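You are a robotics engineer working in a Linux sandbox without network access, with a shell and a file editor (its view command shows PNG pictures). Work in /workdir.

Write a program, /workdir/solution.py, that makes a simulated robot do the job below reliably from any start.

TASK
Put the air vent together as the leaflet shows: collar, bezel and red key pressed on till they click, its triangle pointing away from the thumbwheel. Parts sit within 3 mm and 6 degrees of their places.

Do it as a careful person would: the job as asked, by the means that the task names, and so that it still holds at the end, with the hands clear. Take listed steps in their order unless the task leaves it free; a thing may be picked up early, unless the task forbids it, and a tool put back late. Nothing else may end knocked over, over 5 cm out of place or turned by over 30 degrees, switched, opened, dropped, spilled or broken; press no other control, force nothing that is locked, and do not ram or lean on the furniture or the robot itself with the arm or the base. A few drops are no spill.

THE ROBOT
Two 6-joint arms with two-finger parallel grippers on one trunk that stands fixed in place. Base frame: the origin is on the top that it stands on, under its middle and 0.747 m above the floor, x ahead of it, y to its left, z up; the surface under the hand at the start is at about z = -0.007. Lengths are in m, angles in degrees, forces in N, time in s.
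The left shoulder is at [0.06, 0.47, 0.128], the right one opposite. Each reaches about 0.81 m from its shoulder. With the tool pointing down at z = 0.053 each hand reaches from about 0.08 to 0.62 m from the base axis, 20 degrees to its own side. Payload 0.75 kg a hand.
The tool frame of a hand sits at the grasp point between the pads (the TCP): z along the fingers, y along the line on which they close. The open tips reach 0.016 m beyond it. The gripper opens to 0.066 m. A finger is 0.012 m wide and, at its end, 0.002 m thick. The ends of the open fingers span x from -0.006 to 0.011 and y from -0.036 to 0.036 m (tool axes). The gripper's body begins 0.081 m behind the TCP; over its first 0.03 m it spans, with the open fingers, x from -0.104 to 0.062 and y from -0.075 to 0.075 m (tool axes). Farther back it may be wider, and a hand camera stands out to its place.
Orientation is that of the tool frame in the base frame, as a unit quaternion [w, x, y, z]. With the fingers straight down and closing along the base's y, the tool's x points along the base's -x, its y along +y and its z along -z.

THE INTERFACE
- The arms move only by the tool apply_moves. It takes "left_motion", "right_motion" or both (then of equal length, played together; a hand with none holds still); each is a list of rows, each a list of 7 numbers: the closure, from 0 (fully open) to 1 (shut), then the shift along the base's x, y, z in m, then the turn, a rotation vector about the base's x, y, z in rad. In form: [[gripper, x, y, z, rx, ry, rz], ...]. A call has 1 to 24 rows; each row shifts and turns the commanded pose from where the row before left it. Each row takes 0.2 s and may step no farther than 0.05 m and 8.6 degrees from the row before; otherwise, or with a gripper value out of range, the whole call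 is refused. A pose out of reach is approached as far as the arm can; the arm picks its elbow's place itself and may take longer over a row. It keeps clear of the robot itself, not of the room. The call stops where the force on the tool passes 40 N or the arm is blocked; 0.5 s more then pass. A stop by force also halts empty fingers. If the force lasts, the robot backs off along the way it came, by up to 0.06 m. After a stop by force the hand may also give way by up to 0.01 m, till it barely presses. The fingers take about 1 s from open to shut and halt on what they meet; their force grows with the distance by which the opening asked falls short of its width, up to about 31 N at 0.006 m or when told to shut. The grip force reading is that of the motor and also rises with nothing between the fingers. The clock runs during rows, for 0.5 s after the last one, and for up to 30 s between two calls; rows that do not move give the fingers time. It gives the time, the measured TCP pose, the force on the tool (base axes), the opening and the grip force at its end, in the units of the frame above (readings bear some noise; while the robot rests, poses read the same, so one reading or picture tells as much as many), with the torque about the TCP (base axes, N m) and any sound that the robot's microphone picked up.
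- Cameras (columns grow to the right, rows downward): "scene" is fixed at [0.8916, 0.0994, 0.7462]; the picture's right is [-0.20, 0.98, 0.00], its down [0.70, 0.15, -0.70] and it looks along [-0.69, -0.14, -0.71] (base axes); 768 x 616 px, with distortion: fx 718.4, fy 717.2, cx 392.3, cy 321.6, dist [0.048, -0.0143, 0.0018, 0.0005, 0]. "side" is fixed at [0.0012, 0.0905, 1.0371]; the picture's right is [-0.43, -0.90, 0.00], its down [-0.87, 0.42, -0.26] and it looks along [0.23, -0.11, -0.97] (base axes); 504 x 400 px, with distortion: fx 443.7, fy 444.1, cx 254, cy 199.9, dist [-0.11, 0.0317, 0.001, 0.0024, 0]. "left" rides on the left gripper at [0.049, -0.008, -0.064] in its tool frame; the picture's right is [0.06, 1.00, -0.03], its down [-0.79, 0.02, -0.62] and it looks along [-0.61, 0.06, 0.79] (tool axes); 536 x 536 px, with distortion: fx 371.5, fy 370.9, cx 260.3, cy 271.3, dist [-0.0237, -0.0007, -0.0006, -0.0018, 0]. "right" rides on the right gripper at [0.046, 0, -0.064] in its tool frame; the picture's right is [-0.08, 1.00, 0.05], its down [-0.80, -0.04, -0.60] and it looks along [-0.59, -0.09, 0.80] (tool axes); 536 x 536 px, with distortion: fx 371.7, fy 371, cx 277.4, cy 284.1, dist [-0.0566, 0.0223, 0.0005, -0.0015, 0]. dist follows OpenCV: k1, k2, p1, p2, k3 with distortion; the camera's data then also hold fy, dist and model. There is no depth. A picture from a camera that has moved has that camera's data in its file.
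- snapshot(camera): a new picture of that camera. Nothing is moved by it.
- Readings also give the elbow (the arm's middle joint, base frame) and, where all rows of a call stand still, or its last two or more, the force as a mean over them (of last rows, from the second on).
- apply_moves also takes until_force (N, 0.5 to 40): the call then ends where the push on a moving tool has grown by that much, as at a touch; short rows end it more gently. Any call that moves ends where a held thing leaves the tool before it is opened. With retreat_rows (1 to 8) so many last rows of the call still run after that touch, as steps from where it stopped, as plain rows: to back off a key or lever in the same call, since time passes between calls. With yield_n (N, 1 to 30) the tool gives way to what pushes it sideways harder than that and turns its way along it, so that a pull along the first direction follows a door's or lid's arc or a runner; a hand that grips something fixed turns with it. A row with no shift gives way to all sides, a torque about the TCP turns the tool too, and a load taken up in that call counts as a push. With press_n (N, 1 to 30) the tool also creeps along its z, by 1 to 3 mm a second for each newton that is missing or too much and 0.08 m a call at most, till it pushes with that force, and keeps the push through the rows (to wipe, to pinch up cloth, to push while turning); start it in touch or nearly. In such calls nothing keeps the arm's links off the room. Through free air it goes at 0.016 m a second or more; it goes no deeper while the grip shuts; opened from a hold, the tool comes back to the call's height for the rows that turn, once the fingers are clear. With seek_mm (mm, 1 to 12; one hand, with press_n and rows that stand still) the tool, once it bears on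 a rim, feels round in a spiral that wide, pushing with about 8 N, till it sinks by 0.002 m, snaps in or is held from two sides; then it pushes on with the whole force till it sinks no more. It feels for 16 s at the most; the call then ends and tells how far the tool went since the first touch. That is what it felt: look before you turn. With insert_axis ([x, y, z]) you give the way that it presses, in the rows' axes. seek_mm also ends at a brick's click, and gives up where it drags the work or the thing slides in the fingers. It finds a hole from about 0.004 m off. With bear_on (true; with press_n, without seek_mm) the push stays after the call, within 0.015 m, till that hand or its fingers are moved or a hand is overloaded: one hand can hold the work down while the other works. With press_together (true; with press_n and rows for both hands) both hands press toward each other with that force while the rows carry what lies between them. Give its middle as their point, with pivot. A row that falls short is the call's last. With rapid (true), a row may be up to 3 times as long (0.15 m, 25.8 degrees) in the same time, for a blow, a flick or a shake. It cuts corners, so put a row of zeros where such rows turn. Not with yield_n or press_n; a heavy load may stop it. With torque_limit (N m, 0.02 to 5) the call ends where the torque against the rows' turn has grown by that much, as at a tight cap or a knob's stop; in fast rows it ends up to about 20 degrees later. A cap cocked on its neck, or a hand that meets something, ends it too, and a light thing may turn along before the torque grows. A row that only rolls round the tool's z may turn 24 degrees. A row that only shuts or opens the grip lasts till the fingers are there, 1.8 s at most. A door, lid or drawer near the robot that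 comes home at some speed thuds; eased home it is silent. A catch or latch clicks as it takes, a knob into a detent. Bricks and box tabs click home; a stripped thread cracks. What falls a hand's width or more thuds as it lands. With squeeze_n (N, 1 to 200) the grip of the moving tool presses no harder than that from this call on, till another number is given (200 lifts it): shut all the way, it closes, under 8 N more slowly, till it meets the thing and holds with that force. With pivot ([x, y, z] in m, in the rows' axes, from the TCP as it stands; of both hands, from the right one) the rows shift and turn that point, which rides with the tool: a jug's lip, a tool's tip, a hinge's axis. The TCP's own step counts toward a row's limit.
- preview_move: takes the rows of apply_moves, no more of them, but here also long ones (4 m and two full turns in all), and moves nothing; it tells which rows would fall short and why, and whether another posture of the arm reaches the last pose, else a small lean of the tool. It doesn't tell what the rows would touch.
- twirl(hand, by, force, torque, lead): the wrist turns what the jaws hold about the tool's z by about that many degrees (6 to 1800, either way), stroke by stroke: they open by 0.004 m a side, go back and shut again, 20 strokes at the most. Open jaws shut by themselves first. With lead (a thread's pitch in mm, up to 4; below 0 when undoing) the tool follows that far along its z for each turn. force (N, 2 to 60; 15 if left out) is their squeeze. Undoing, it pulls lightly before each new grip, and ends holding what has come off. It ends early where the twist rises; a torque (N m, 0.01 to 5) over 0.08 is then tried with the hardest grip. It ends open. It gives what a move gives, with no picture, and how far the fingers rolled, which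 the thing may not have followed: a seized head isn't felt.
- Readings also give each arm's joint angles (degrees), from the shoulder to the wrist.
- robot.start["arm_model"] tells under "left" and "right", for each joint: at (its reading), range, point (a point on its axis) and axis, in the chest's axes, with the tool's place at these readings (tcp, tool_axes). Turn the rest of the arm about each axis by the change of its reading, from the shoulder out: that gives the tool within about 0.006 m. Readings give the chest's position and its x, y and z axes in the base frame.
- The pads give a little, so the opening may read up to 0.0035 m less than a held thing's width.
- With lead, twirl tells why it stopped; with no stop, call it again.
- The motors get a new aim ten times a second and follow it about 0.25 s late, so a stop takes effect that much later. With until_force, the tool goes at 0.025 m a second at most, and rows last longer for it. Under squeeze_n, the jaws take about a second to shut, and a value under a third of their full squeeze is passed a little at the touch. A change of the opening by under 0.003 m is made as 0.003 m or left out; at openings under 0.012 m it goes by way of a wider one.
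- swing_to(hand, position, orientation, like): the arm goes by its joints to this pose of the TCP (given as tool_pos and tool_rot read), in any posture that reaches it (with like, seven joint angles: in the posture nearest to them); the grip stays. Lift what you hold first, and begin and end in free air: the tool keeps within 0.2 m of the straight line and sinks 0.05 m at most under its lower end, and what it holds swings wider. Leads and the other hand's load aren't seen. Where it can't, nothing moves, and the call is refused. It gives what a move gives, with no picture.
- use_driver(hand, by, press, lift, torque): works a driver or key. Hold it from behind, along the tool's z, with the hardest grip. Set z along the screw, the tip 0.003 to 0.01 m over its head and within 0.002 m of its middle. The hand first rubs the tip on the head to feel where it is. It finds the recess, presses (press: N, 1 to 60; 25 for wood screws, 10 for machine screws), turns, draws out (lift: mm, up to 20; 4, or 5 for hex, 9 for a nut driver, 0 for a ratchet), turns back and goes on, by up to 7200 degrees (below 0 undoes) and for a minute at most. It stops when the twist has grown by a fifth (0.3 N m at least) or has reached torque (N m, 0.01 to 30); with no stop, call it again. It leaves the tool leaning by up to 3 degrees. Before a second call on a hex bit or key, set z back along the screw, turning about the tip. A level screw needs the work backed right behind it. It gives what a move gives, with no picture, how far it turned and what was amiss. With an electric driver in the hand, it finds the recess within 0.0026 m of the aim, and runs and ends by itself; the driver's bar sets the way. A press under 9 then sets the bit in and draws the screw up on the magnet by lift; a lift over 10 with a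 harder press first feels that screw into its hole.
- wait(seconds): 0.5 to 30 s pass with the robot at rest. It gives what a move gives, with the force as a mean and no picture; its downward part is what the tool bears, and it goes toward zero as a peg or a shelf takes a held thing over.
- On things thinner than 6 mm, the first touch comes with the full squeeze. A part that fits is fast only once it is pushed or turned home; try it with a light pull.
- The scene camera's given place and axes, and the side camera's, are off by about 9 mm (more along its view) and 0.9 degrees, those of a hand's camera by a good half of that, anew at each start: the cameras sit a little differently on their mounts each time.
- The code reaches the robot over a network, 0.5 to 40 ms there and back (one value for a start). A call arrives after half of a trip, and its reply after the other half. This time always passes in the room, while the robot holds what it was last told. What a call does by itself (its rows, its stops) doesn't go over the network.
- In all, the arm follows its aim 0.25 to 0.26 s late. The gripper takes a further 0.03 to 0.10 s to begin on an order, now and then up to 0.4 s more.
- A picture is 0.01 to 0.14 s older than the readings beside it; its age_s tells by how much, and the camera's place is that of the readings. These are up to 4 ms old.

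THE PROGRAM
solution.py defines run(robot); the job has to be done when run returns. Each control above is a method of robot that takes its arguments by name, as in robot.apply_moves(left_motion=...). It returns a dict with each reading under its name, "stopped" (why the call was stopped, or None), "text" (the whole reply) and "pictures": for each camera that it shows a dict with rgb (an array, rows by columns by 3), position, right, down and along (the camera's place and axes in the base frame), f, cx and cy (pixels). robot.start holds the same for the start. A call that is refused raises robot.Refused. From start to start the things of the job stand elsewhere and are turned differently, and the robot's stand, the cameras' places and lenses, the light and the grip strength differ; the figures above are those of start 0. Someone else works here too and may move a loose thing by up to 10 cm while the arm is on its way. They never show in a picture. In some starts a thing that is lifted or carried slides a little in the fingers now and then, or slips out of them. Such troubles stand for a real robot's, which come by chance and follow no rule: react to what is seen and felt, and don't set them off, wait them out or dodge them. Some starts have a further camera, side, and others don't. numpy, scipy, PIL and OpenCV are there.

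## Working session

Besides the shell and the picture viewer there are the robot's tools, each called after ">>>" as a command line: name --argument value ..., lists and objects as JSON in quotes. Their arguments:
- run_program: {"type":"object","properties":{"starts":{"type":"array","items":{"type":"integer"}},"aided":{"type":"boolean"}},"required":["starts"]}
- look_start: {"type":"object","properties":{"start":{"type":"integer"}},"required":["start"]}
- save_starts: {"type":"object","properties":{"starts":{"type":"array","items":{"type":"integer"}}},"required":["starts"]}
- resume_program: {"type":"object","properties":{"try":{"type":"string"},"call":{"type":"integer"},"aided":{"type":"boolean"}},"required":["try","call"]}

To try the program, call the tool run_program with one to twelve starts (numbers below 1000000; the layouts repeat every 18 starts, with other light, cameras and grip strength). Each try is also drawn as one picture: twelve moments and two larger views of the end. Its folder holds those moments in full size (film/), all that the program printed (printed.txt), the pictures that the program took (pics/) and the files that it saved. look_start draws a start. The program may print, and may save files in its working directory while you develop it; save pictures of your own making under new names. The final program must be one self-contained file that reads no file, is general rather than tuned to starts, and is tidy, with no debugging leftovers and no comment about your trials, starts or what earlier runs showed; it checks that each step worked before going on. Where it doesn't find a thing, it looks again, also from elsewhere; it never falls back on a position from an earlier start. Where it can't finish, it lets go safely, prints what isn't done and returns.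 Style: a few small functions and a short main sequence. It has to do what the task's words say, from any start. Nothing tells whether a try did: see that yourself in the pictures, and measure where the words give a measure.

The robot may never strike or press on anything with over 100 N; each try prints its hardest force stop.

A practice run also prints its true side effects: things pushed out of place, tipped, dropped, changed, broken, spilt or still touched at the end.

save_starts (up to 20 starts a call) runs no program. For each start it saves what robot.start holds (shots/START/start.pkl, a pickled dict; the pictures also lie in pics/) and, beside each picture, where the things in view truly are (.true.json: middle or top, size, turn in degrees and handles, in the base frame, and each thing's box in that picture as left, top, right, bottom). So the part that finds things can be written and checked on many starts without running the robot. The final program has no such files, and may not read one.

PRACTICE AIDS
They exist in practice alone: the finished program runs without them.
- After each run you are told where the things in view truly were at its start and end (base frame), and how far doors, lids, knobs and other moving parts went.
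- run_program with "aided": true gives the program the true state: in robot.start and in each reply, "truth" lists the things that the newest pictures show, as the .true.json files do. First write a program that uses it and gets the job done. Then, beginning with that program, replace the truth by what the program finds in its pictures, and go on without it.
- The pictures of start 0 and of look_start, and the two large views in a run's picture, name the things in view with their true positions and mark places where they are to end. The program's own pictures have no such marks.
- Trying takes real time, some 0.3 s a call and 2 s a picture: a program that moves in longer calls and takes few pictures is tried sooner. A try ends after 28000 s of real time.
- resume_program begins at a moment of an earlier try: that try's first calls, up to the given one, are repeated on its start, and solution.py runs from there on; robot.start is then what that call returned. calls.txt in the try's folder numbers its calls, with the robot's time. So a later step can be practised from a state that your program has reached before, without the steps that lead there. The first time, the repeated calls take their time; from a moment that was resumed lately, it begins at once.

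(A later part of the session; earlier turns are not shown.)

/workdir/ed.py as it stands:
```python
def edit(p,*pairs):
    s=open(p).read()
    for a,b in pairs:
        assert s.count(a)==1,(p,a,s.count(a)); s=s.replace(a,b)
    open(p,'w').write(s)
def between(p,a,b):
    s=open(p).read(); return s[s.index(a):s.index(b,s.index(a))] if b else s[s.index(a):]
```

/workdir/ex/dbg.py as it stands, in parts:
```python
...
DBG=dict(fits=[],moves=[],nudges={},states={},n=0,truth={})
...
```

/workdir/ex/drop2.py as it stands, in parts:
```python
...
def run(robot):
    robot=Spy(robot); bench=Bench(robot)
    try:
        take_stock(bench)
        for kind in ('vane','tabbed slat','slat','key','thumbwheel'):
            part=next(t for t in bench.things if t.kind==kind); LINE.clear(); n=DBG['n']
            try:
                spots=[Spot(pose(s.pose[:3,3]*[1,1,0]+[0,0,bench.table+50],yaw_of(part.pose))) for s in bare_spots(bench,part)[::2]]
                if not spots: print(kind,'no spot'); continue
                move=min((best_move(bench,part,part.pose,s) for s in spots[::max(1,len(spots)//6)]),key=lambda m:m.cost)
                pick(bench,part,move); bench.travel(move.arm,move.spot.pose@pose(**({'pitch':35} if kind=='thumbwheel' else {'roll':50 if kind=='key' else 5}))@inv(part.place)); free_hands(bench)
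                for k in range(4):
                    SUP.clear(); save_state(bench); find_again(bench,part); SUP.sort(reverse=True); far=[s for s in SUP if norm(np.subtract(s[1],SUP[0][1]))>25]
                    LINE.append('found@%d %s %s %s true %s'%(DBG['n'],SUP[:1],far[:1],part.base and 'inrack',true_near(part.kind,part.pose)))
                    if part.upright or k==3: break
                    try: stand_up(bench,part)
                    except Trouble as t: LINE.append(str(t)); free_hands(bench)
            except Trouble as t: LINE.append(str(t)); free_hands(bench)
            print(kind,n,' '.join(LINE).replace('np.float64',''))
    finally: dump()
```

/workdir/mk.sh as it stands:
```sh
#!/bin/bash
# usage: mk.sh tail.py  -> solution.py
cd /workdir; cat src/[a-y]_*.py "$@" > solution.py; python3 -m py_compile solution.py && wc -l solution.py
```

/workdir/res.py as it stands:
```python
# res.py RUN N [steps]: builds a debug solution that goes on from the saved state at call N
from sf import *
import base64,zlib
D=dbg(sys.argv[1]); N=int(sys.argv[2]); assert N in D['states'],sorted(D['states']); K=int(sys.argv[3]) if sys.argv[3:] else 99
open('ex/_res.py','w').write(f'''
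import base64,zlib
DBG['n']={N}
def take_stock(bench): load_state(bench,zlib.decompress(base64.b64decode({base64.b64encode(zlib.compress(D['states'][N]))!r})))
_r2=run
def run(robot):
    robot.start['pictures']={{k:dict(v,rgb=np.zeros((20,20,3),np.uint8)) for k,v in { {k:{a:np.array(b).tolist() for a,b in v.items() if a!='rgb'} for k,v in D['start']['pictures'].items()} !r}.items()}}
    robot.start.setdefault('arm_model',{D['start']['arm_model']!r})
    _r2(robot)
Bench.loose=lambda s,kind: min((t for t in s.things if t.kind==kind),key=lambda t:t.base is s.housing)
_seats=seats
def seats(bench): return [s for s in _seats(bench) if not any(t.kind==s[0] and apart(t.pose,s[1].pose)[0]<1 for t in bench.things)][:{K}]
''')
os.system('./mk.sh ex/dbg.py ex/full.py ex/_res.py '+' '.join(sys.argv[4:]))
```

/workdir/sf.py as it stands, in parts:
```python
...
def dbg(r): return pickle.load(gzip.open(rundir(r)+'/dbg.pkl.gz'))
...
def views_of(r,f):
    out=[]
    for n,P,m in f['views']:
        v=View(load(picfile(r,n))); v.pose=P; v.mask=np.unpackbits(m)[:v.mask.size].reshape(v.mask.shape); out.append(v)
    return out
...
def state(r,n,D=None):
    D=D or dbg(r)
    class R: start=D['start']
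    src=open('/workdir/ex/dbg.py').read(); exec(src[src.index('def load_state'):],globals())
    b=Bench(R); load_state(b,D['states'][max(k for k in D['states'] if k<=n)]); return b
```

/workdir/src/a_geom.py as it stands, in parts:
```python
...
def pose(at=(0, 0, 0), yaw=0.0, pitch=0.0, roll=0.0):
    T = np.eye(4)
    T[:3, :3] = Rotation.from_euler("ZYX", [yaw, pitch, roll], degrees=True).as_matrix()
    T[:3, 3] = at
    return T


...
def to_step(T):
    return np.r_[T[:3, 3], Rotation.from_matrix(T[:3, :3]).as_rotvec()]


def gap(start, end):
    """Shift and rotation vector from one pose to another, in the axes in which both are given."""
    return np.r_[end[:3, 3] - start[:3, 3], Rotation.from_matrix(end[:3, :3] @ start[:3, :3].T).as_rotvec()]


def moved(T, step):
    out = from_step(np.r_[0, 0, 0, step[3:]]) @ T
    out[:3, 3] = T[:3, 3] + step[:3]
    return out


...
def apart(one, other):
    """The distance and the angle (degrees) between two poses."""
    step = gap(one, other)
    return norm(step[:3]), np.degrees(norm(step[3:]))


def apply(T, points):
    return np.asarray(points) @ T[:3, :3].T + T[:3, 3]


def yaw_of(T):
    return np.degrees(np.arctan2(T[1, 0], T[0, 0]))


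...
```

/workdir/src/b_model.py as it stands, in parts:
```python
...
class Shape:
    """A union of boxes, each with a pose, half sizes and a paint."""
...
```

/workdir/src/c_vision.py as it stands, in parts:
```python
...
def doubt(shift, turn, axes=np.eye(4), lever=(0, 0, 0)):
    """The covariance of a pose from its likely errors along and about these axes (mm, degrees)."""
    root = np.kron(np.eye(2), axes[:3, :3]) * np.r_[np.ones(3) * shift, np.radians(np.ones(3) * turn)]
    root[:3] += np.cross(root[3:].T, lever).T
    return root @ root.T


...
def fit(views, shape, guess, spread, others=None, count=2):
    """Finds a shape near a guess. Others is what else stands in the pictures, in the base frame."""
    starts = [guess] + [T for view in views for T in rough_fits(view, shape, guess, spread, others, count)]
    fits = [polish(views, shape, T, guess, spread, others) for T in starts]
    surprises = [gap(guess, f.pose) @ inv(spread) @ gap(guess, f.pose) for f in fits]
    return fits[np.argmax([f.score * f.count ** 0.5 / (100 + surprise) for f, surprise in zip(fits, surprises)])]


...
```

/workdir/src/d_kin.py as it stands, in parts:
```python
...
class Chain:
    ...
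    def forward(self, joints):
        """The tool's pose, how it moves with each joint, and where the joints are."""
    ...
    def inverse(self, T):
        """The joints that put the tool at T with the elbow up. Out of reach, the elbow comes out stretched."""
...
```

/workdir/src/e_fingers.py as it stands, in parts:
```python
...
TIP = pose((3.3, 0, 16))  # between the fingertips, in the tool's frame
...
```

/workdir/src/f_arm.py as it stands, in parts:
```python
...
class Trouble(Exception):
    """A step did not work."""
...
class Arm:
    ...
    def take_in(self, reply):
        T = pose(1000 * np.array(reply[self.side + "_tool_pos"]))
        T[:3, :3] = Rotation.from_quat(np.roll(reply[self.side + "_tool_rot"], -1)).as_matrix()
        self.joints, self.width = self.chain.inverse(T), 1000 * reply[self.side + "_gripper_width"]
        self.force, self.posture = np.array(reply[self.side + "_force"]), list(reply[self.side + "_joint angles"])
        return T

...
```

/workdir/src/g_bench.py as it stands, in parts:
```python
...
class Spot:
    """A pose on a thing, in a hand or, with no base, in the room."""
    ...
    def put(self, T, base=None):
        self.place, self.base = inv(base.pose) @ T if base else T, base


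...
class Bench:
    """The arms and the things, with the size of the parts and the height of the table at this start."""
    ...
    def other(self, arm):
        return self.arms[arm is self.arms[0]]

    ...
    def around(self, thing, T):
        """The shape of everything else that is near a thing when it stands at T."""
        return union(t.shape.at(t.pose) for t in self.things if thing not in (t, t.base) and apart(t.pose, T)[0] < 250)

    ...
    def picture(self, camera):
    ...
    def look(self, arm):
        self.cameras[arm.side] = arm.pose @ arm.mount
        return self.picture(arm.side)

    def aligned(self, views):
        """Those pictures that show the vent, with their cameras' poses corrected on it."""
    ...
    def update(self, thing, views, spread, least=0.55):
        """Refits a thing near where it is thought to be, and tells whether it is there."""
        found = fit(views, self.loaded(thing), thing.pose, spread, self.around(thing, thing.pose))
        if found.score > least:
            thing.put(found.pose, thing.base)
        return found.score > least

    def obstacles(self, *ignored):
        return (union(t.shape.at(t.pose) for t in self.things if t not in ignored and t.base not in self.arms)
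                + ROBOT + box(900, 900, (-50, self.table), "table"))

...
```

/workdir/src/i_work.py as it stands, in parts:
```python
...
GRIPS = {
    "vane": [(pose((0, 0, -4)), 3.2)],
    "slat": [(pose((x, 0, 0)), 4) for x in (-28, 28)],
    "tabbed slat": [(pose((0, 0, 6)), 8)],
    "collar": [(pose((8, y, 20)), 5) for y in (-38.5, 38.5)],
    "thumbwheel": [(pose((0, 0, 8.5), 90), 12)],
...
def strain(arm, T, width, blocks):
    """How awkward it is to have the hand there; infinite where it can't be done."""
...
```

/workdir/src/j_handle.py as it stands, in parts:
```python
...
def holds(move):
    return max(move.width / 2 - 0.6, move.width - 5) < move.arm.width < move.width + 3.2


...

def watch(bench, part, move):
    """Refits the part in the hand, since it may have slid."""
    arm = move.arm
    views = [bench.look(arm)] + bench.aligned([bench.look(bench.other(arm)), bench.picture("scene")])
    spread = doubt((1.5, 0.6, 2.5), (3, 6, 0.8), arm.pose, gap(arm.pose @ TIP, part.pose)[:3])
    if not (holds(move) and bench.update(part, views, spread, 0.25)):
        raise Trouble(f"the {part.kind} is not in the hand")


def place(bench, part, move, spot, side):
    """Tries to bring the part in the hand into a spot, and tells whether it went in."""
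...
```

View /workdir/v/f.png

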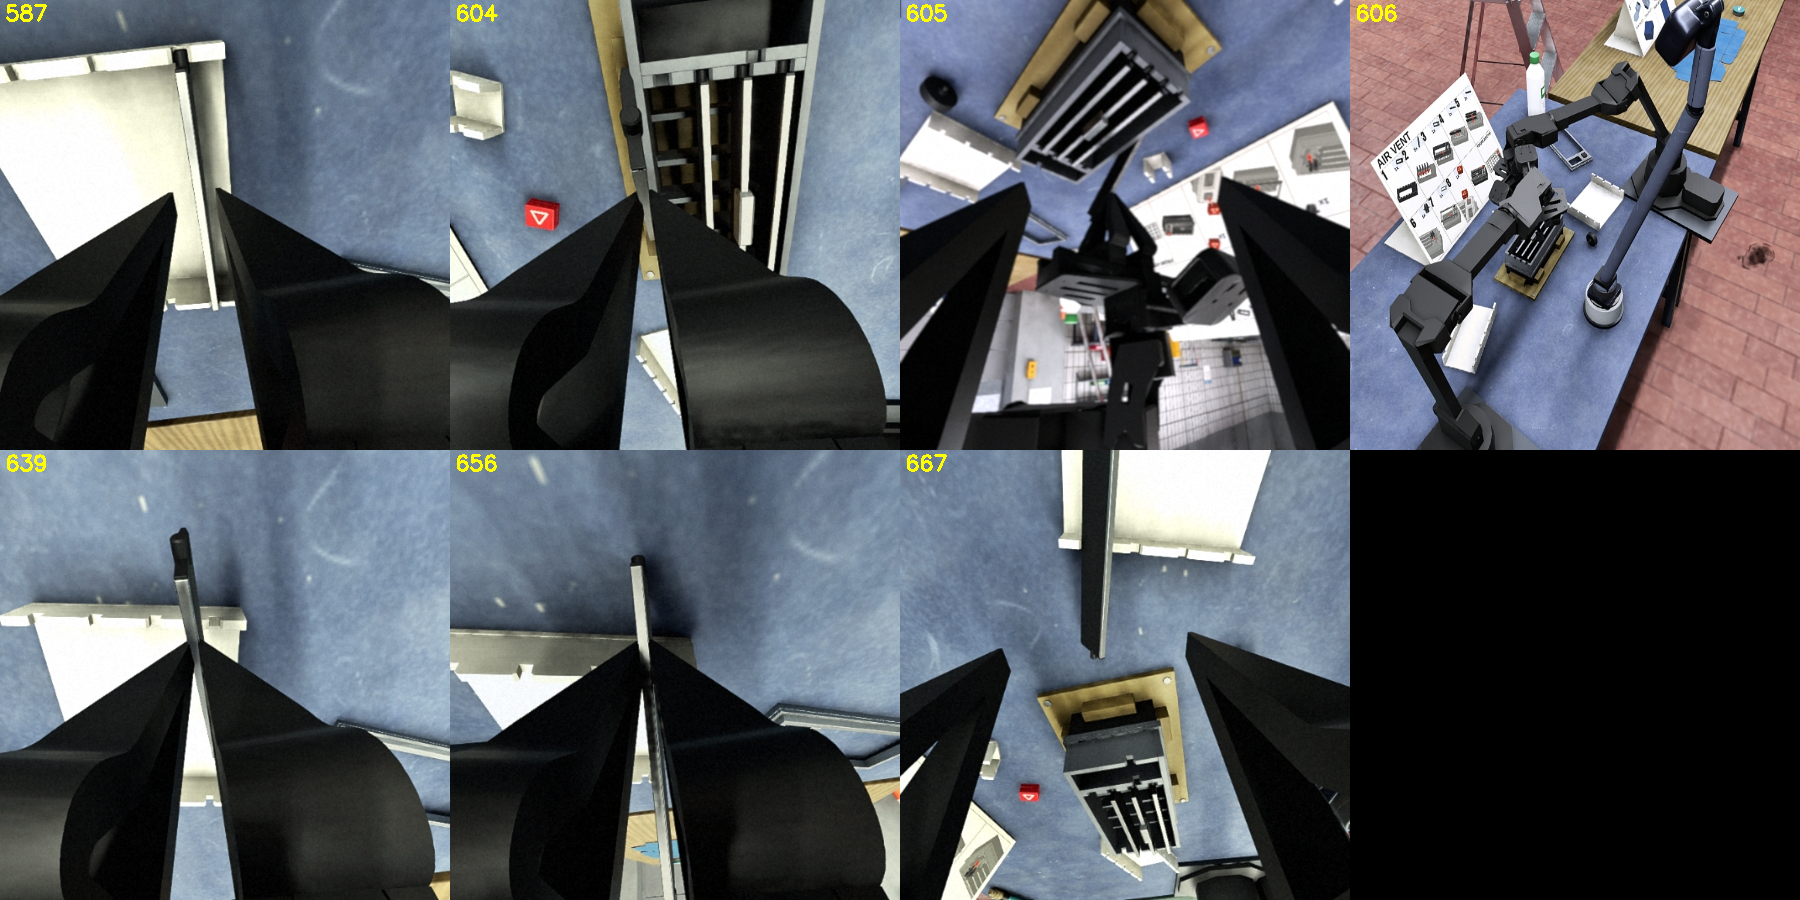

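```bash
cd /workdir && cat > t_piv.py <<'E'
from sf import *
import collections
R=collections.defaultdict(list)
for d in sorted(glob.glob('runs/0[1234]*')):
    r=os.path.basename(d)
    if int(r[:3])<15 or not os.path.exists(d+'/dbg.pkl.gz'): continue
    try: D=dbg(r)
    except Exception: continue
    M={m[0]:m for m in D['moves']}
    for f in D['fits']:
        if f['kind'] not in GRIPS or len(f['views'])<2: continue
        n=f['views'][0][0]
        if n-1 in D['nudges'] or n-1 not in M: continue
        k=M[n-1][2]; rows=list(k.values())[0]
        if len(rows)<4 or n not in D['truth']: continue
        ts=[t for t in D['truth'][n] if f['kind'].split()[-1] in t['name'] and 'stand' not in t['name']]
        if not ts: continue
        t=min(ts,key=lambda t:norm(1000*np.array(t['centre'])-f['guess'][:3,3]))
        if norm(1000*np.array(t['centre'])-f['guess'][:3,3])>45: continue
        g=np.degrees(np.arccos(min(1,f['guess'][2,2])))
        R[f['kind']].append((abs(t['tilt']-g),f['fit'][1],r,n))
for k,v in R.items():
    v.sort(reverse=True); print(k,len(v),[(round(a),round(s,2),r[:3]+r[-4:],n) for a,s,r,n in v[:6]]); s=sorted(x[1] for x in v); print('   lowest scores',np.round(s[:8],2),'median %.2f'%np.median(s))
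E
python3 t_piv.py 2>&1 | sed 's/np.float64//g'
```

```text
vane 435 [(3, (0.68), '018t310', 99), (3, (0.58), '031t335', 307), (3, (0.66), '031t336', 151), (2, (0.62), '020t321', 194), (2, (0.53), '040t357', 201), (2, (0.66), '019t317', 277)]
   lowest scores [0.37 0.41 0.41 0.43 0.43 0.43 0.44 0.44] median 0.59
collar 137 [(3, (0.62), '017t301', 388), (3, (0.76), '022t325', 680), (3, (0.73), '022t325', 617), (2, (0.64), '019t316', 350), (2, (0.75), '022t325', 585), (2, (0.7), '020t324', 393)]
   lowest scores [0.38 0.38 0.39 0.46 0.47 0.49 0.5  0.51] median 0.68
tabbed slat 81 [(1, (0.72), '016rt37', 428), (1, (0.78), '025t341', 518), (1, (0.11), '020t321', 1149), (1, (0.8), '019t319', 380), (1, (0.81), '017t301', 463), (1, (0.11), '020t321', 1060)]
   lowest scores [0.1  0.1  0.1  0.11 0.11 0.11 0.11 0.13] median 0.73
slat 247 [(44, (0.23), '048t422', 604), (43, (0.24), '048t422', 621), (43, (0.23), '048t422', 613), (42, (0.2), '048t422', 629), (12, (0.61), '019t316', 593), (12, (0.76), '022t330', 616)]
   lowest scores [0.11 0.12 0.13 0.14 0.14 0.15 0.18 0.2 ] median 0.76
thumbwheel 97 [(135, (0.75), '020t324', 765), (135, (0.74), '020t324', 785), (135, (0.73), '020t324', 805), (135, (0.62), '020t324', 824), (126, (0.69), '018t310', 667), (90, (0.73), '020t324', 731)]
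   lowest scores [0.53 0.54 0.55 0.56 0.56 0.56 0.56 0.57] median 0.67
bezel 242 [(13, (0.54), '017t300', 810), (11, (0.46), '017t304', 824), (8, (0.72), '016rt79', 698), (7, (0.82), '017t309', 781), (4, (0.5), '017t300', 875), (4, (0.79), '018t313', 719)]
   lowest scores [0.46 0.5  0.54 0.54 0.55 0.57 0.57 0.58] median 0.76
key 96 [(3, (0.72), '048t426', 1400), (2, (0.76), '022t327', 820), (2, (0.77), '022t327', 886), (2, (0.75), '016rt37', 807), (2, (0.71), '022t327', 1046), (1, (0.84), '017t309', 918)]
   lowest scores [0.62 0.63 0.66 0.66 0.68 0.68 0.69 0.7 ] median 0.78
```

```bash
cd /workdir && sed -i 's/v\[:6\]/v[:16]/; s/^for k,v in R.items():/for k,v in [("slat",R["slat"])]:/' t_piv.py && python3 t_piv.py 2>&1 | sed 's/np.float64//g' | head -1; python3 - <<'E'
import sys
sys.argv=['x']
from sf import *
for r,n in (('048_start422',604),('019_start316',593),('022_start330',616)):
    D=dbg(r); last=None; b=state(r,n,D); H=inv(b.housing.pose)
    for k in sorted(D['truth']):
        if n-25<k<=n+2:
            t=[(np.round(apply(H,1000*np.array(t['centre'])),0).tolist(),t['yaw'],t['tilt']) for t in D['truth'][k] if 'slat stand' in t['name'] or ('long slat' in t['name'] and abs(apply(H,1000*np.array(t['centre']))[2]-62*b.scale)>4)]
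            if t!=last: print(r,k,t); last=t
    print([ (t.kind,np.round((H@t.pose)[:3,3])) for t in b.things if t.kind=='leaflet'])
    arm=b.arms[1]
    for m in D['moves']:
        if n-6<m[0]<n and 'right_motion' in m[2]:
            rows=m[2]['right_motion']
            if len(rows)>3:
                for row in rows:
                    A=moved(A,np.array(row[1:])*[1000,1000,1000,1,1,1]); P=H@A@TIP; print('(%d %d %d y%d)'%(*P[:3,3],yaw_of(P)),end='')
                print()
            arm.take_in(m[3]); A=arm.pose
E
```

```text
slat 247 [(44, (0.23), '048t422', 604), (43, (0.24), '048t422', 621), (43, (0.23), '048t422', 613), (42, (0.2), '048t422', 629), (12, (0.61), '019t316', 593), (12, (0.76), '022t330', 616), (11, (0.6), '019t316', 654), (8, (0.75), '027t342', 560), (7, (0.77), '025t329', 592), (6, (0.73), '031t339', 488), (5, (0.74), '019t316', 623), (5, (0.27), '020t322', 768), (5, (0.39), '020t322', 963), (5, (0.73), '031t339', 544), (5, (0.28), '020t322', 875), (5, (0.3), '020t322', 822)]
048_start422 580 [([254.0, -30.0, 14.0], 90.0, 0), ([249.0, -77.0, 6.0], -90.0, 0)]
048_start422 597 [([254.0, -30.0, 19.0], 90.0, 0), ([249.0, -77.0, 6.0], -90.0, 0)]
048_start422 598 [([254.0, -30.0, 24.0], 90.0, 0), ([249.0, -77.0, 6.0], -90.0, 0)]
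048_start422 599 [([254.0, -30.0, 28.0], 90.0, 0), ([249.0, -77.0, 6.0], -90.0, 0)]
048_start422 600 [([254.0, -30.0, 33.0], 90.0, 0), ([249.0, -77.0, 6.0], -90.0, 0)]
048_start422 601 [([45.0, 39.0, 128.0], -126.0, 48), ([249.0, -77.0, 6.0], -90.0, 0)]
048_start422 602 [([5.0, 40.0, 82.0], -91.0, 51)]
[('leaflet', array([ 29., 234.,  -7.]))]
(227 -27 49 y172)(228 -27 69 y172)(228 -26 89 y172)(228 -26 109 y171)(229 -26 130 y171)(219 -21 134 y179)(210 -16 138 y-172)(201 -12 142 y-164)(191 -7 145 y-157)(182 -3 148 y-149)(172 0 151 y-141)(163 3 154 y-133)(154 6 156 y-125)(144 9 158 y-117)(135 12 159 y-110)(126 15 161 y-102)(117 17 162 y-94)(108 19 163 y-86)(99 21 163 y-79)(90 22 163 y-71)(81 24 163 y-63)(72 25 163 y-56)(63 25 162 y-48)(55 25 161 y-40)
(46 29 163 y-31)(38 29 161 y-24)(30 28 160 y-16)(22 27 158 y-8)(14 26 155 y0)(14 27 135 y0)(15 26 113 y0)(15 26 113 y0)
019_start316 569 [([-12.0, 9.0, 83.0], 93.0, 8), ([214.0, 14.0, 11.0], 92.0, 0)]
019_start316 570 [([-13.0, 7.0, 81.0], 93.0, 8), ([214.0, 14.0, 11.0], 92.0, 0)]
019_start316 571 [([-13.0, 8.0, 77.0], 93.0, 8), ([214.0, 14.0, 11.0], 92.0, 0)]
019_start316 572 [([-12.0, 7.0, 72.0], 93.0, 8), ([214.0, 14.0, 11.0], 92.0, 0)]
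019_start316 573 [([-12.0, 7.0, 69.0], 93.0, 8), ([214.0, 14.0, 11.0], 92.0, 0)]
019_start316 574 [([-18.0, 5.0, 67.0], 94.0, 8), ([214.0, 14.0, 11.0], 92.0, 0)]
019_start316 577 [([-17.0, 5.0, 61.0], 93.0, 4), ([214.0, 14.0, 11.0], 92.0, 0)]
019_start316 578 [([214.0, 14.0, 11.0], 92.0, 0)]
019_start316 589 [([-15.0, 7.0, 62.0], 93.0, 1), ([214.0, 14.0, 11.0], 92.0, 0)]
019_start316 590 [([-14.0, 7.0, 67.0], 93.0, 2), ([214.0, 14.0, 11.0], 92.0, 0)]
019_start316 591 [([-15.0, 7.0, 75.0], 93.0, 2), ([214.0, 14.0, 11.0], 92.0, 0)]
019_start316 592 [([-15.0, 7.0, 106.0], 93.0, 20), ([214.0, 14.0, 11.0], 92.0, 0)]
019_start316 595 [([-15.0, 8.0, 106.0], 93.0, 20), ([214.0, 14.0, 11.0], 92.0, 0)]
[('leaflet', array([ 21., 208.,  -6.]))]
(-39 7 87 y0)(-39 7 107 y0)(-41 8 104 y0)(-43 9 100 y0)(-43 9 97 y0)(-41 8 93 y0)(-39 6 86 y-1)(-39 6 86 y-1)
022_start330 592 [([306.0, -8.0, 15.0], -95.0, 0), ([303.0, -67.0, 15.0], -95.0, 0)]
022_start330 600 [([306.0, -8.0, 15.0], -95.0, 0), ([303.0, -67.0, 15.0], -95.0, 0), ([304.0, -52.0, 8.0], -95.0, 0)]
022_start330 608 [([306.0, -8.0, 15.0], -95.0, 0), ([303.0, -67.0, 15.0], -95.0, 1), ([304.0, -52.0, 8.0], -95.0, 0)]
022_start330 609 [([306.0, -8.0, 15.0], -95.0, 0), ([302.0, -66.0, 21.0], -95.0, 0), ([304.0, -52.0, 8.0], -95.0, 0)]
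022_start330 610 [([306.0, -8.0, 15.0], -95.0, 0), ([302.0, -66.0, 26.0], -95.0, 1), ([304.0, -52.0, 8.0], -95.0, 0)]
022_start330 611 [([306.0, -8.0, 15.0], -95.0, 0), ([302.0, -66.0, 30.0], -95.0, 1), ([304.0, -52.0, 8.0], -95.0, 0)]
022_start330 612 [([306.0, -8.0, 15.0], -95.0, 0), ([301.0, -66.0, 35.0], -95.0, 1), ([304.0, -52.0, 8.0], -95.0, 0)]
022_start330 613 [([306.0, -8.0, 15.0], -95.0, 0), ([71.0, -24.0, 138.0], 128.0, 23), ([304.0, -52.0, 8.0], -95.0, 0)]
022_start330 614 [([306.0, -8.0, 15.0], -95.0, 0), ([-7.0, 13.0, 91.0], 87.0, 20)]
[('leaflet', array([ 74., 225.,  -8.]))]
(272 -67 52 y-2)(273 -67 72 y-2)(273 -67 92 y-2)(273 -68 112 y-2)(265 -65 118 y-9)(257 -63 124 y-16)(248 -61 130 y-23)(240 -59 136 y-30)(232 -58 142 y-37)(223 -56 148 y-44)(215 -54 154 y-51)(207 -53 161 y-57)(199 -52 167 y-64)(191 -51 173 y-71)(183 -50 180 y-78)(175 -49 186 y-85)(167 -48 193 y-92)(155 -43 189 y-98)(143 -38 185 y-105)(131 -33 181 y-112)(119 -28 176 y-119)(107 -23 170 y-125)(95 -18 164 y-132)(83 -14 158 y-139)
(71 -9 150 y-145)(60 -4 143 y-152)(48 -1 136 y-159)(37 2 128 y-166)(26 5 119 y-172)(12 9 107 y-179)(12 9 107 y-179)
```

```bash
cd /workdir && grep -n "def fit" -A22 src/c_vision.py | head -40; grep -n "def doubt" -A10 src/*.py | cut -d- -f3-; cat > t_sw.py <<'E'
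from sf import *
import time
r=sys.argv[1]; D=dbg(r); M={m[0]:m for m in D['moves']}
for i in map(int,sys.argv[2:]):
    f=D['fits'][i]; n=f['views'][0][0]; b=state(r,n,D); H=inv(b.housing.pose); arm=b.arms[1]; arm.take_in(M[n-1][3]); V=views_of(r,f)
    tip=arm.pose@TIP; G=D['fits'][int(sys.argv[2])]
    if i==int(sys.argv[2]): place=inv(arm.pose)@f['guess']
    print(i,[(np.round(apply(H,1000*np.array(t['centre']))).tolist(),t['tilt']) for t in D['truth'][n] if 'long slat' in t['name'] and t['tilt']>3])
    for sw in (0,20,40,60,80,-20,-40,-60,-80):
        T=tip@pose(pitch=sw)@inv(tip)@arm.pose@place; t=time.time()
        g=fit(V,Shape(f['shape']),T,doubt((4,0.6,4),(3,8,0.8),arm.pose,gap(tip,T)[:3]),Shape(f['others']))
        print('  ',sw,'%.2f %d'%g[1:],np.round(to_step(H@g.pose)*[1,1,1,57.3,57.3,57.3]),round(time.time()-t,1))
E
python3 t_sw.py 048_start422 139 142
```

```text
169:def fit(views, shape, guess, spread, others=None, count=2):
170-    """Finds a shape near a guess. Others is what else stands in the pictures, in the base frame."""
171-    starts = [guess] + [T for view in views for T in rough_fits(view, shape, guess, spread, others, count)]
172-    fits = [polish(views, shape, T, guess, spread, others) for T in starts]
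173-    surprises = [gap(guess, f.pose) @ inv(spread) @ gap(guess, f.pose) for f in fits]
174-    return fits[np.argmax([f.score * f.count ** 0.5 / (100 + surprise) for f, surprise in zip(fits, surprises)])]
175-
176-
177-def sweep(view, shape, height, yaws, cell=130):
178-    """Tries a shape all over a picture, standing at this height. Gives the likeliest poses with rough scores."""
179-    found, reach = [], np.full(2, cell // 2 // view.step + 1)
180-    for pixel in itertools.product(*(np.arange(cell / 2, n - 20, cell) for n in view.mask.shape[::-1])):
181-        spot = view.on_level(pixel, height)
182-        if not (-100 < spot[0] < 750 and abs(spot[1]) < 650):
183-            continue
184-        for yaw in yaws:
185-            points, normals, contrasts, _ = outline(view, shape, pose(spot, yaw), most=120, whole=True)
186-            pixels = view.project(apply(inv(view.pose) @ pose(spot, yaw), points))
187-            _, score, _, peak = cv2.minMaxLoc(shift_scores(view, pixels, normals, contrasts, reach))
188-            found.append((score, view, pose(view.on_level(pixel + (peak - reach) * view.step, height), yaw)))
189-    return sorted(found, key=lambda f: -f[0])[:4]
src/c_vision.py:109:def doubt(shift, turn, axes=np.eye(4), lever=(0, 0, 0)):
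    """The covariance of a pose from its likely errors along and about these axes (mm, degrees)."""
    root = np.kron(np.eye(2), axes[:3, :3]) * np.r_[np.ones(3) * shift, np.radians(np.ones(3) * turn)]
    root[:3] += np.cross(root[3:].T, lever).T
    return root @ root.T


def rough_fits(view, shape, guess, spread, others, count):
    """The poses within the spread at which the shape's edges match best."""
    points, normals, contrasts, _ = outline(view, shape, guess, others, 250)
    if len(points) < 12:
139 [([5.0, 40.0, 82.0], 51)]
   0 0.22 224 [-19.  39. 115.   2.  -6.  -1.] 0.3
   20 0.47 158 [ -1.  38.  89.   0. -43.  -1.] 0.2
   40 0.46 133 [  5.  38.  96.   1. -49.  -2.] 0.2
   60 0.40 117 [  3.  39.  94.   1. -53.  -2.] 0.1
   80 0.26 126 [ 14.  43.  93.   7. -86.  -8.] 0.2
   -20 0.27 227 [-16.  38. 135.   0.   7.  -1.] 0.3
   -40 0.28 178 [-17.  39. 150.   0.  32.  -2.] 0.3
   -60 0.23 187 [ -6.  37. 137.   2.  53.  -1.] 0.3
   -80 0.26 141 [  7.  37. 146.   2.  84.  -1.] 0.2
142 [([5.0, 40.0, 81.0], 50)]
   0 0.25 211 [-18.  39. 118.   3.  -5.  -1.] 0.3
   20 0.59 132 [ -1.  39.  87.   2. -46.  -1.] 0.2
   40 0.53 147 [  7.  40.  94.   2. -47.  -2.] 0.2
   60 0.49 120 [  5.  40.  93.   2. -53.  -3.] 0.1
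   80 0.22 93 [  7.  40.  92.   2. -76.  -3.] 0.2
   -20 0.27 225 [-14.  39. 134.   0.   7.  -1.] 0.3
   -40 0.24 185 [-10.  38. 141.   4.  39.   1.] 0.3
   -60 0.25 156 [ -7.  38. 143.   5.  53.   2.] 0.3
   -80 0.25 144 [ 21.  41. 143.  -3.  76.  -5.] 0.2
```

```bash
cd /workdir && cp -r src old/src_046 && python3 - <<'E'
from ed import edit
edit('src/j_handle.py',
('''def watch(bench, part, move):
    """Refits the part in the hand, since it may have slid."""
    arm = move.arm
    views = [bench.look(arm)] + bench.aligned([bench.look(bench.other(arm)), bench.picture("scene")])
    spread = doubt((1.5, 0.6, 2.5), (3, 6, 0.8), arm.pose, gap(arm.pose @ TIP, part.pose)[:3])
    if not (holds(move) and bench.update(part, views, spread, 0.25)):
        raise Trouble(f"the {part.kind} is not in the hand")
''','''def fit_in_hand(bench, part, views, swing, slide):
    """Fits a held part near where it would be after swinging between the fingers by this angle."""
    tip = part.base.pose @ TIP
    T = tip @ pose(pitch=swing) @ inv(tip) @ part.pose
    return fit(views, part.shape, T, doubt(slide, (3, 6, 0.8), tip, gap(tip, T)[:3]), bench.around(part, T))


def watch(bench, part, move):
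    """Refits the part in the hand, since it may have slid. A slat, held off its middle, may have swung right down."""
    arm, before = move.arm, part.pose
    views = [bench.look(arm)] + bench.aligned([bench.look(bench.other(arm)), bench.picture("scene")])
    fits = [fit_in_hand(bench, part, views, 0, (1.5, 0.6, 2.5))]
    if part.kind == "slat" and fits[0].score < 0.45:
        fits += [fit_in_hand(bench, part, views, swing, (4, 0.6, 4)) for swing in (-40, -20, 0, 20, 40)]
    found = max(fits, key=lambda f: f.score)
    if not (holds(move) and found.score > 0.25):
        raise Trouble(f"the {part.kind} is not in the hand")
    part.put(found.pose, arm)
    if apart(before, part.pose)[1] > 25:
        raise Trouble(f"the {part.kind} has swung round in the hand")
'''))
E
cat > ex/swung.py <<'E'

_pick=pick
def pick(bench,part,move):
    global pick; pick=_pick
    part.tried.append(move); part.place=part.place@move.turn; origin=Spot(part.place,part.base)
    for arm in bench.arms:
        arm.take_in(bench.robot.start); arm.aim=np.array(AIMS[arm.side]); arm.closure=float(arm is move.arm)
    DBG['n']=603; part.put(move.arm.pose@inv(move.tool),move.arm)
    t=Bench.travel
    def once(s,*a): Bench.travel=t
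    Bench.travel=once
    return origin
E
./mk.sh; python3 - <<'E'
import sys
sys.argv=['x']
from sf import *
r='048_start422'; D=dbg(r); b=state(r,581,D); A={arm.side:arm.chain.forward(arm.aim)[0] for arm in b.arms}
for n,_,k,o in D['moves']:
    if 581<n<=603:
        for s in A:
            for row in k.get(s+'_motion',[]): A[s]=moved(A[s],np.array(row[1:])*[1000,1000,1000,1,1,1])
open('ex/swung.py','a').write('AIMS=%r\n'%{a.side:a.chain.inverse(A[a.side]).tolist() for a in b.arms})
E
python3 res.py 048_start422 581 1 ex/swung.py
```

```text
1437 solution.py
1542 solution.py
```

>>> resume_program --try "048_start422" --call 603 --aided true

```text
start 422: the program ran to its end; ended at 716 s after 70 calls; force stops 0; side effects: none; picture: runs/049_start422/film.png
truly, at the start (base frame, m): short vane middle [0.218, 0.329, 0.014], turned -159.0 degrees; short vane middle [0.23, 0.298, 0.014], turned -159.0 degrees; short vane middle [0.242, 0.267, 0.014], turned 22.0 degrees; short vane middle [0.254, 0.237, 0.014], turned -159.0 degrees; short vane middle [0.266, 0.206, 0.014], turned -159.0 degrees; long slat middle [0.193, -0.274, 0.014], turned 90.0 degrees; tabbed slat middle [0.162, -0.274, 0.017], turned 90.0 degrees; long slat middle [0.255, -0.274, 0.014], turned 90.0 degrees; long slat middle [0.224, -0.274, 0.014], turned 90.0 degrees; thumbwheel middle [0.137, -0.149, 0.009], turned 84.0 degrees; vent collar middle [0.375, 0.276, 0.01], turned -85.0 degrees; vent bezel middle [0.422, -0.418, 0.001], turned 160.0 degrees; hazard key middle [0.39, 0.037, -0.002], turned -12.0 degrees; vent housing middle [0.25, -0.019, 0.019], turned -83.0 degrees; wheel stand middle [0.42, -0.053, 0.006], turned -103.0 degrees; leaflet middle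 [0.584, -0.005, 0.124], turned -82.0 degrees
truly, at the end (base frame, m): short vane middle [0.255, -0.056, 0.03], turned -172.0 degrees; short vane middle [0.251, -0.029, 0.03], turned 8.0 degrees; short vane middle [0.248, -0.003, 0.03], turned -173.0 degrees; short vane middle [0.244, 0.024, 0.03], turned 7.0 degrees; short vane middle [0.241, 0.051, 0.03], turned 7.0 degrees; long slat middle [0.257, -0.002, 0.063], turned -83.0 degrees; tabbed slat middle [0.239, -0.004, 0.066], turned 97.0 degrees; long slat middle [0.275, 0.0, 0.063], turned -82.0 degrees; long slat middle [0.221, -0.007, 0.063], turned 97.0 degrees; thumbwheel middle [0.137, -0.149, 0.009], turned 84.0 degrees; vent collar middle [0.25, -0.02, 0.051], turned -83.0 degrees; vent bezel middle [0.422, -0.418, 0.001], turned 160.0 degrees; hazard key middle [0.39, 0.037, -0.002], turned -12.0 degrees; vane stand middle [0.243, 0.267, 0.006], turned 22.0 degrees; slat stand middle [0.206, -0.275, 0.006], turned -90.0 degrees; vent housing middle [0.25, -0.02, 0.019], turned -83.0 degrees
slat 581 R:0.3 p1.9 i0.9
673 73 s 155 MB
```

```bash
cd /workdir && ./mk.sh >/dev/null; python3 hl.py 049_start422 604 673 "long slat" | grep -v "^... r.*|.*\..*|" | sed 's/(\[-1[5-7].0, -\?[0-9.]*, 63.0\], 0, 0)//g' | cut -c1-150; python3 - <<'E'
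import sys
sys.argv=['x']
from sf import *
r='049_start422'; D=dbg(r); b=state(r,604,D); arm=b.arms[1]; part=[t for t in b.things if t.kind=='slat' and t.base is not b.housing][0]; blocks=b.obstacles(part)
print([round(float(strain(arm,v[2],4,blocks)),1) for n,v in D['nudges'].items()])
print(max(m[3]['right_force'][2] for m in D['moves']))
E
```

```text
604 true  ([5.0, 40.0, 82.0], -8, 51) 
607 r  18.5  39.8 121.0 | rows 1 | F 18 -9 -5 w2.4  
612 r  19.4  35.7 119.5 | rows 8 | F -6 9 3 w2.7  
613 true ([-16.0, 6.0, 63.0], 1, 0) ([-9.0, 37.0, 93.0], -5, 20) ([-16.0, -31.0, 63.0], 1, 0)
643 r  20.9  28.5  78.8 | rows 1 | F 5 -4 -0 w2.4  
644 true  ([-16.0, 24.0, 63.0], 1, 3) 
647 r  20.7  28.5  78.9 | rows 2 | F 3 -4 1 w10.5  
652 true  ([-16.0, 24.0, 63.0], 1, 0) 
654 fit slat -16.3  28.2  65.0   0.5   0.1   0.1 0.67 moved   1.3   0.3  -0.8   0.5   0.1   0.1 #17 misfit 0.9
658 l -129.2 -75.7 226.9 | rows 1 | F -5 0 -2 w66.0  
659 l -129.2 -75.7 226.8 | rows 2 | F -4 -1 -2 w66.0  
660 l -128.2 -75.8 231.5 |   1.0  -0.1  -0.3   0.0   0.0  -0.1 | F -8 0 -6 w66.0  
661 l -128.4 -76.3 235.5 |   0.8  -0.6  -1.3  -0.2   0.0  -0.1 | F -1 2 -6 w66.0  
662 l -128.7 -76.2 239.6 |   0.5  -0.5  -2.2  -0.3   0.2  -0.1 | F -5 0 -7 w66.0  
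663 l -128.8 -76.0 246.6 |   0.5  -0.4  -0.2   0.0   0.0  -0.1 | F 1 1 -7 w66.0  
664 r  22.0  27.4  96.0 | rows 1 | F 1 -1 0 w10.5  
665 r  21.9  27.4  96.0 | rows 2 | F 3 -3 1 w19.4  
670 l -391.2  46.8 264.4 | rows 14 | F 4 5 1 w66.0  
672 r 355.1 -43.6 265.0 | rows 20 | F -1 1 -6 w19.4  
[0.1, 0.1, 0.1, 0.2, 0.0, 0.0, 0.0, 0.0, 0.0, 0.0, 0.0, 0.0, 0.0, 0.0, 0.0, 0.0, 0.0, 0.0, 0.0, 0.0, 0.0, 0.0, 0.0, 0.0, 0.0, 0.0, 0.0, 0.0, 0.0, 0.5, 0.2, 0.0, 0.0, 0.0, 0.0, inf, inf, inf, inf, 0.0, 0.0, 0.0, 0.0]
9.0
```

```bash
cd /workdir && cat > t_sw2.py <<'E'
from sf import *
rows=[]
for d in sorted(glob.glob('runs/0[234]*')):
    r=os.path.basename(d)
    if int(r[:3])<20 or not os.path.exists(d+'/dbg.pkl.gz'): continue
    try: D=dbg(r)
    except Exception: continue
    M=D['moves']
    for i,f in enumerate(D['fits']):
        if f['kind']!='slat' or len(f['views'])<2: continue
        n=f['views'][0][0]; prev=[m for m in M if m[0]<n]
        if not prev: continue
        try: b=state(r,n,D)
        except Exception: continue
        for a in b.arms: a.take_in(prev[-1][3])
        arm=min(b.arms,key=lambda a:a.width)
        if not 1<arm.width<5: continue
        if f['fit'][1]>0.6 and i%3: rows.append((f['fit'][1],0,r[:3]+r[-4:],n)); continue
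        try: V=views_of(r,f)
        except Exception: continue
        tip=arm.pose@TIP; best=0
        for sw in (-40,-20,0,20,40):
            T=tip@pose(pitch=sw)@inv(tip)@f['guess']
            g=fit(V,Shape(f['shape']),T,doubt((4,0.6,4),(3,6,0.8),tip,gap(tip,T)[:3]),Shape(f['others']))
            if apart(g.pose,f['guess'])[1]>25: best=max(best,g.score)
        rows.append((f['fit'][1],best,r[:3]+r[-4:],n))
rows.sort(); print(len(rows)); print(*['%.2f/%.2f %s@%d'%x for x in rows[:26]],sep=', ')
print(np.round(np.percentile([x[1] for x in rows if x[1] and '422' not in x[2]],[50,90,99,100]),2))
E
python3 t_sw2.py
```

```text
248
0.20/0.44 048t422@629, 0.23/0.44 048t422@604, 0.23/0.59 048t422@613, 0.24/0.48 048t422@621, 0.30/0.42 048t422@639, 0.39/0.70 048t422@656, 0.49/0.40 040t375@627, 0.53/0.45 040t375@562, 0.54/0.50 040t375@533, 0.54/0.50 031t343@625, 0.57/0.55 040t375@646, 0.57/0.58 031t343@565, 0.59/0.00 031t337@610, 0.59/0.39 031t336@530, 0.60/0.00 031t337@700, 0.60/0.00 031t336@592, 0.61/0.42 027t345@603, 0.62/0.00 031t337@644, 0.62/0.00 040t357@600, 0.63/0.17 025t332@646, 0.64/0.00 031t336@613, 0.64/0.51 027t345@547, 0.64/0.45 027t345@490, 0.64/0.00 031t339@602, 0.65/0.00 031t338@533, 0.65/0.00 035t399@457
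[0.45 0.58 0.69 0.69]
```

```bash
cd /workdir && python3 - <<'E'
from ed import edit
edit('src/j_handle.py',('if part.kind == "slat" and fits[0].score < 0.45:','if part.kind == "slat" and part.upright and fits[0].score < 0.34:'))
E
python3 res.py 048_start422 581 4 ex/swung.py
```

```text
1542 solution.py
```

>>> resume_program --try "048_start422" --call 603 --aided true

```text
start 422: the program ran to its end; ended at 1013 s after 288 calls; force stops 0; side effects: none; picture: runs/050_start422/film.png
truly, at the start (base frame, m): short vane middle [0.218, 0.329, 0.014], turned -159.0 degrees; short vane middle [0.23, 0.298, 0.014], turned -159.0 degrees; short vane middle [0.242, 0.267, 0.014], turned 22.0 degrees; short vane middle [0.254, 0.237, 0.014], turned -159.0 degrees; short vane middle [0.266, 0.206, 0.014], turned -159.0 degrees; long slat middle [0.193, -0.274, 0.014], turned 90.0 degrees; tabbed slat middle [0.162, -0.274, 0.017], turned 90.0 degrees; long slat middle [0.255, -0.274, 0.014], turned 90.0 degrees; long slat middle [0.224, -0.274, 0.014], turned 90.0 degrees; thumbwheel middle [0.137, -0.149, 0.009], turned 84.0 degrees; vent collar middle [0.375, 0.276, 0.01], turned -85.0 degrees; vent bezel middle [0.422, -0.418, 0.001], turned 160.0 degrees; hazard key middle [0.39, 0.037, -0.002], turned -12.0 degrees; vent housing middle [0.25, -0.019, 0.019], turned -83.0 degrees; wheel stand middle [0.42, -0.053, 0.006], turned -103.0 degrees; leaflet middle [0.584, -0.005, 0.124], turned -82.0 degrees
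truly, at the end (base frame, m): short vane middle [0.253, -0.028, 0.03], turned 7.0 degrees; short vane middle [0.25, -0.001, 0.03], turned -173.0 degrees; short vane middle [0.245, 0.025, 0.03], turned 8.0 degrees; long slat middle [0.254, -0.008, 0.059], turned -76.0 degrees; tabbed slat middle [0.239, -0.003, 0.066], turned 97.0 degrees; long slat middle [0.284, 0.003, 0.071], turned -86.0 degrees; long slat middle [0.221, -0.005, 0.063], turned 97.0 degrees; thumbwheel middle [0.137, -0.149, 0.009], turned 84.0 degrees; vent collar middle [0.251, -0.019, 0.051], turned -83.0 degrees; vent bezel middle [0.422, -0.418, 0.001], turned 160.0 degrees; hazard key middle [0.39, 0.037, -0.002], turned -12.0 degrees; vane stand middle [0.243, 0.267, 0.006], turned 22.0 degrees; slat stand middle [0.206, -0.275, 0.006], turned -90.0 degrees; vent housing middle [0.251, -0.019, 0.019], turned -83.0 degrees; cleaner bottle middle [0.617, -0.493, 0.094], turned -40.0 degrees; detailing brush middle [0.564, 0.493, 0.002], turned -65.0 degrees
the right arm did not get there (stopped in row 1 (right hand): the held thing left the tool; the commanded pose is now the measured one); looking again
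the fingers did not close on the slat; looking again
the fingers did not close on the slat; looking again
the fingers did not close on the slat; looking again
the fingers did not close on the slat; looking again
the fingers did not close on the slat; looking again
the fingers did not close on the slat; looking again
the fingers did not close on the slat; looking again
slat 581 R:0.3 !627 L:2.4 !670 L:2.2 !698 L:2.5 !727 R:2.4 !760 L:3.5 !794 L:3.6 !824 R:2.2 !858
Stopped: the slat would not go in. Not done: slat, thumbwheel, bezel, key.
891 318 s 163 MB
```

```bash
cd /workdir && ./mk.sh >/dev/null; for r in 050 049; do python3 hl.py ${r}_start422 604 628 "long slat" | sed 's/(\[-1[5-7].0, -\?[0-9.]*, 63.0\], [01], 0)//g' | cut -c1-130 | awk -v r=$r 'r=="050" || /fit|true/'; echo; done
```

```text
604 true  ([5.0, 40.0, 82.0], -8, 51) 
607 r  18.6  39.8 121.2 | rows 1 | F 17 -10 -6 w2.4  
608 r  18.3  42.0 129.6 |  -0.3   2.2   3.4   0.0   0.3  -0.2 | F 17 -10 -5 w2.4  
609 r  20.0  41.5 130.3 |   1.4   1.7   0.7   0.1  -0.2  -0.3 | F 6 -3 -1 w2.4  
610 r  20.7  40.9 134.7 |   2.1   1.1  -1.5  -0.2  -0.5  -0.3 | F 13 -6 -7 w2.4  
611 r  19.9  40.5 141.3 |   1.3   0.7   0.1  -0.2  -0.3  -0.1 | F 15 -10 -5 w2.4  
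612 r  20.2  37.4 117.5 | rows 8 | F -7 9 4 w2.7  
613 true  ([-8.0, 38.0, 90.0], -5, 22) 
616 r  22.4  40.1 112.0 |   2.8   5.8  -4.7  -0.2  -0.7  -0.6 | F -11 12 -1 w2.4  
617 r  23.6  38.9 112.9 |   4.6   7.7  -3.1   0.3  -0.5  -0.8 | F -10 12 -2 w2.4  
618 r  22.4  35.8 112.4 |   4.0   7.7  -0.9   0.4  -0.3  -1.4 | F -10 13 -0 w2.7  
619 r  21.5  32.7 113.8 |   3.1   4.5  -1.4  -0.2   0.1  -0.6 | F -1 4 -7 w3.1  
620 r  21.5  32.5 114.0 |   3.1   4.3   0.2  -0.2   0.1  -0.6 | F 0 5 -2 w3.1  
621 r  21.3  32.3 113.9 |   2.9   4.2  -0.1  -0.2  -0.1  -0.7 | F 2 5 -3 w3.1  
622 r  21.3  32.2 113.8 |   2.9   4.1  -0.1  -0.2   0.0  -0.5 | F 1 6 -1 w3.1  
623 r  21.3  32.2 113.8 |   2.9   4.1   0.0  -0.2   0.0  -0.5 | F 1 6 -2 w3.1  
624 r  18.9  33.1 111.2 |  -1.4   2.2   2.8   0.7   0.5  -0.0 | F -0 5 7 w2.7  
625 r  18.8  33.1 106.9 |  -0.6   3.6   3.9   0.6   0.6  -0.1 | F 2 4 6 w3.1  
626 r  19.6  31.6  99.2 |   1.3   3.5   1.5   0.6   0.1  -0.1 | F -0 6 6 w3.4  
627 r  13.8  15.3  95.6 | rows 1 | F 3 -2 -1 w0.0  stopped in row 1 (right hand): the held thing left the tool;
628 l -129.3 -74.9 227.8 | rows 1 | F -2 -0 -3 w66.0  

604 true  ([5.0, 40.0, 82.0], -8, 51) 
613 true  ([-9.0, 37.0, 93.0], -5, 20) 
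```

```bash
cd /workdir && cat > t_sw3.py <<'E'
from sf import *
for r in sys.argv[1:]:
  D=dbg(r); M={m[0]:m for m in D['moves']}; seen=set()
  for f in D['fits']:
    n=f['views'][0][0]
    if len(f['views'])<2 or n>616: continue
    b=state(r,n,D); H=inv(b.housing.pose); arm=b.arms[1]
    print(r,n,'run %.2f'%f['fit'][1],np.round(to_step(H@f['fit'][0])*[1,1,1,57.3,57.3,57.3]))
    if n in seen or n-1 not in M: continue
    seen.add(n); arm.take_in(M[n-1][3]); V=views_of(r,f); tip=arm.pose@TIP
    for sw in (-20,0,20,40):
        T=tip@pose(pitch=sw)@inv(tip)@f['guess']
        g=fit(V,Shape(f['shape']),T,doubt((4,0.6,4),(3,6,0.8),tip,gap(tip,T)[:3]),Shape(f['others']))
        h=fit(V,Shape(f['shape']),T,doubt((5,0.6,6),(3,8,2),tip,gap(tip,T)[:3]),Shape(f['others']))
        print('    ',sw,*['%.2f %s'%(g.score,np.round(to_step(H@g.pose)*[1,1,1,57.3,57.3,57.3])) for g in (g,h)])
E
python3 t_sw3.py 050_start422 049_start422
```

```text
050_start422 604 run 0.20 [-12.  39. 109.   2. -17.  -2.]
050_start422 604 run 0.27 [-14.  39. 148.  -0.  32.  -2.]
050_start422 604 run 0.23 [-16.  39. 134.  -1.   7.  -2.]
050_start422 604 run 0.21 [-18.  39. 106.   1. -15.  -2.]
050_start422 604 run 0.43 [ -1.  38.  89.   0. -41.  -1.]
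050_start422 604 run 0.41 [  3.  38.  94.  -1. -46.  -1.]
050_start422 613 run 0.62 [-10.  40.  95.   2. -19.  -3.]
     -20 0.27 [-17.  37.  99.  -3.  -1.  -1.] 0.33 [-13.  38.  91.  -1. -10.  -2.]
     0 0.65 [-10.  39.  95.   2. -19.  -3.] 0.45 [-9. 36. 64. -2.  1.  0.]
     20 0.66 [ -9.  40.  95.   3. -21.  -4.] 0.64 [ -9.  40.  94.   2. -20.  -4.]
     40 0.25 [ -4.  40.  94.   2. -37.  -5.] 0.60 [-10.  41.  95.   3. -25.  -5.]
049_start422 604 run 0.19 [-12.  39. 109.   2. -17.  -2.]
049_start422 604 run 0.23 [-12.  38. 132.  -2.  37.  -3.]
049_start422 604 run 0.25 [-17.  39. 135.  -1.   4.  -2.]
049_start422 604 run 0.21 [-18.  38. 118.   3.  -5.  -1.]
049_start422 604 run 0.44 [ -1.  38.  89.  -0. -42.  -1.]
049_start422 604 run 0.39 [  3.  38.  94.  -1. -46.  -1.]
049_start422 613 run 0.58 [-12.  39.  97.   3. -18.  -4.]
     -20 0.30 [-18.  37. 103.   0.  -5.  -1.] 0.40 [ -9.  35. 101.  -0. -10.   1.]
     0 0.62 [-12.  39.  98.   3. -19.  -4.] 0.62 [-12.  39.  98.   3. -19.  -4.]
     20 0.61 [-12.  39.  98.   3. -20.  -4.] 0.59 [-12.  39.  98.   3. -20.  -3.]
     40 0.30 [ -6.  38.  95.   1. -37.  -4.] 0.29 [ -7.  36.  97.  -1. -34.  -2.]
```

```bash
cd /workdir && python3 - <<'E'
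from ed import edit
edit('src/j_handle.py',
('    arm, before = move.arm, part.pose\n','    arm, before, swings = move.arm, part.pose, part.kind == "slat" and part.upright\n'),
('if part.kind == "slat" and part.upright and fits[0].score < 0.34:','if swings and fits[0].score < 0.34:'),
('''    if apart(before, part.pose)[1] > 25:
        raise Trouble(f"the {part.kind} has swung round in the hand")
''','''    if swings and apart(before, part.pose)[1] > 12:
        raise Trouble("the slat has swung in the hand, and its low end may be caught")
'''))
E
python3 res.py 048_start422 581 1 ex/swung.py
```

```text
1542 solution.py
```

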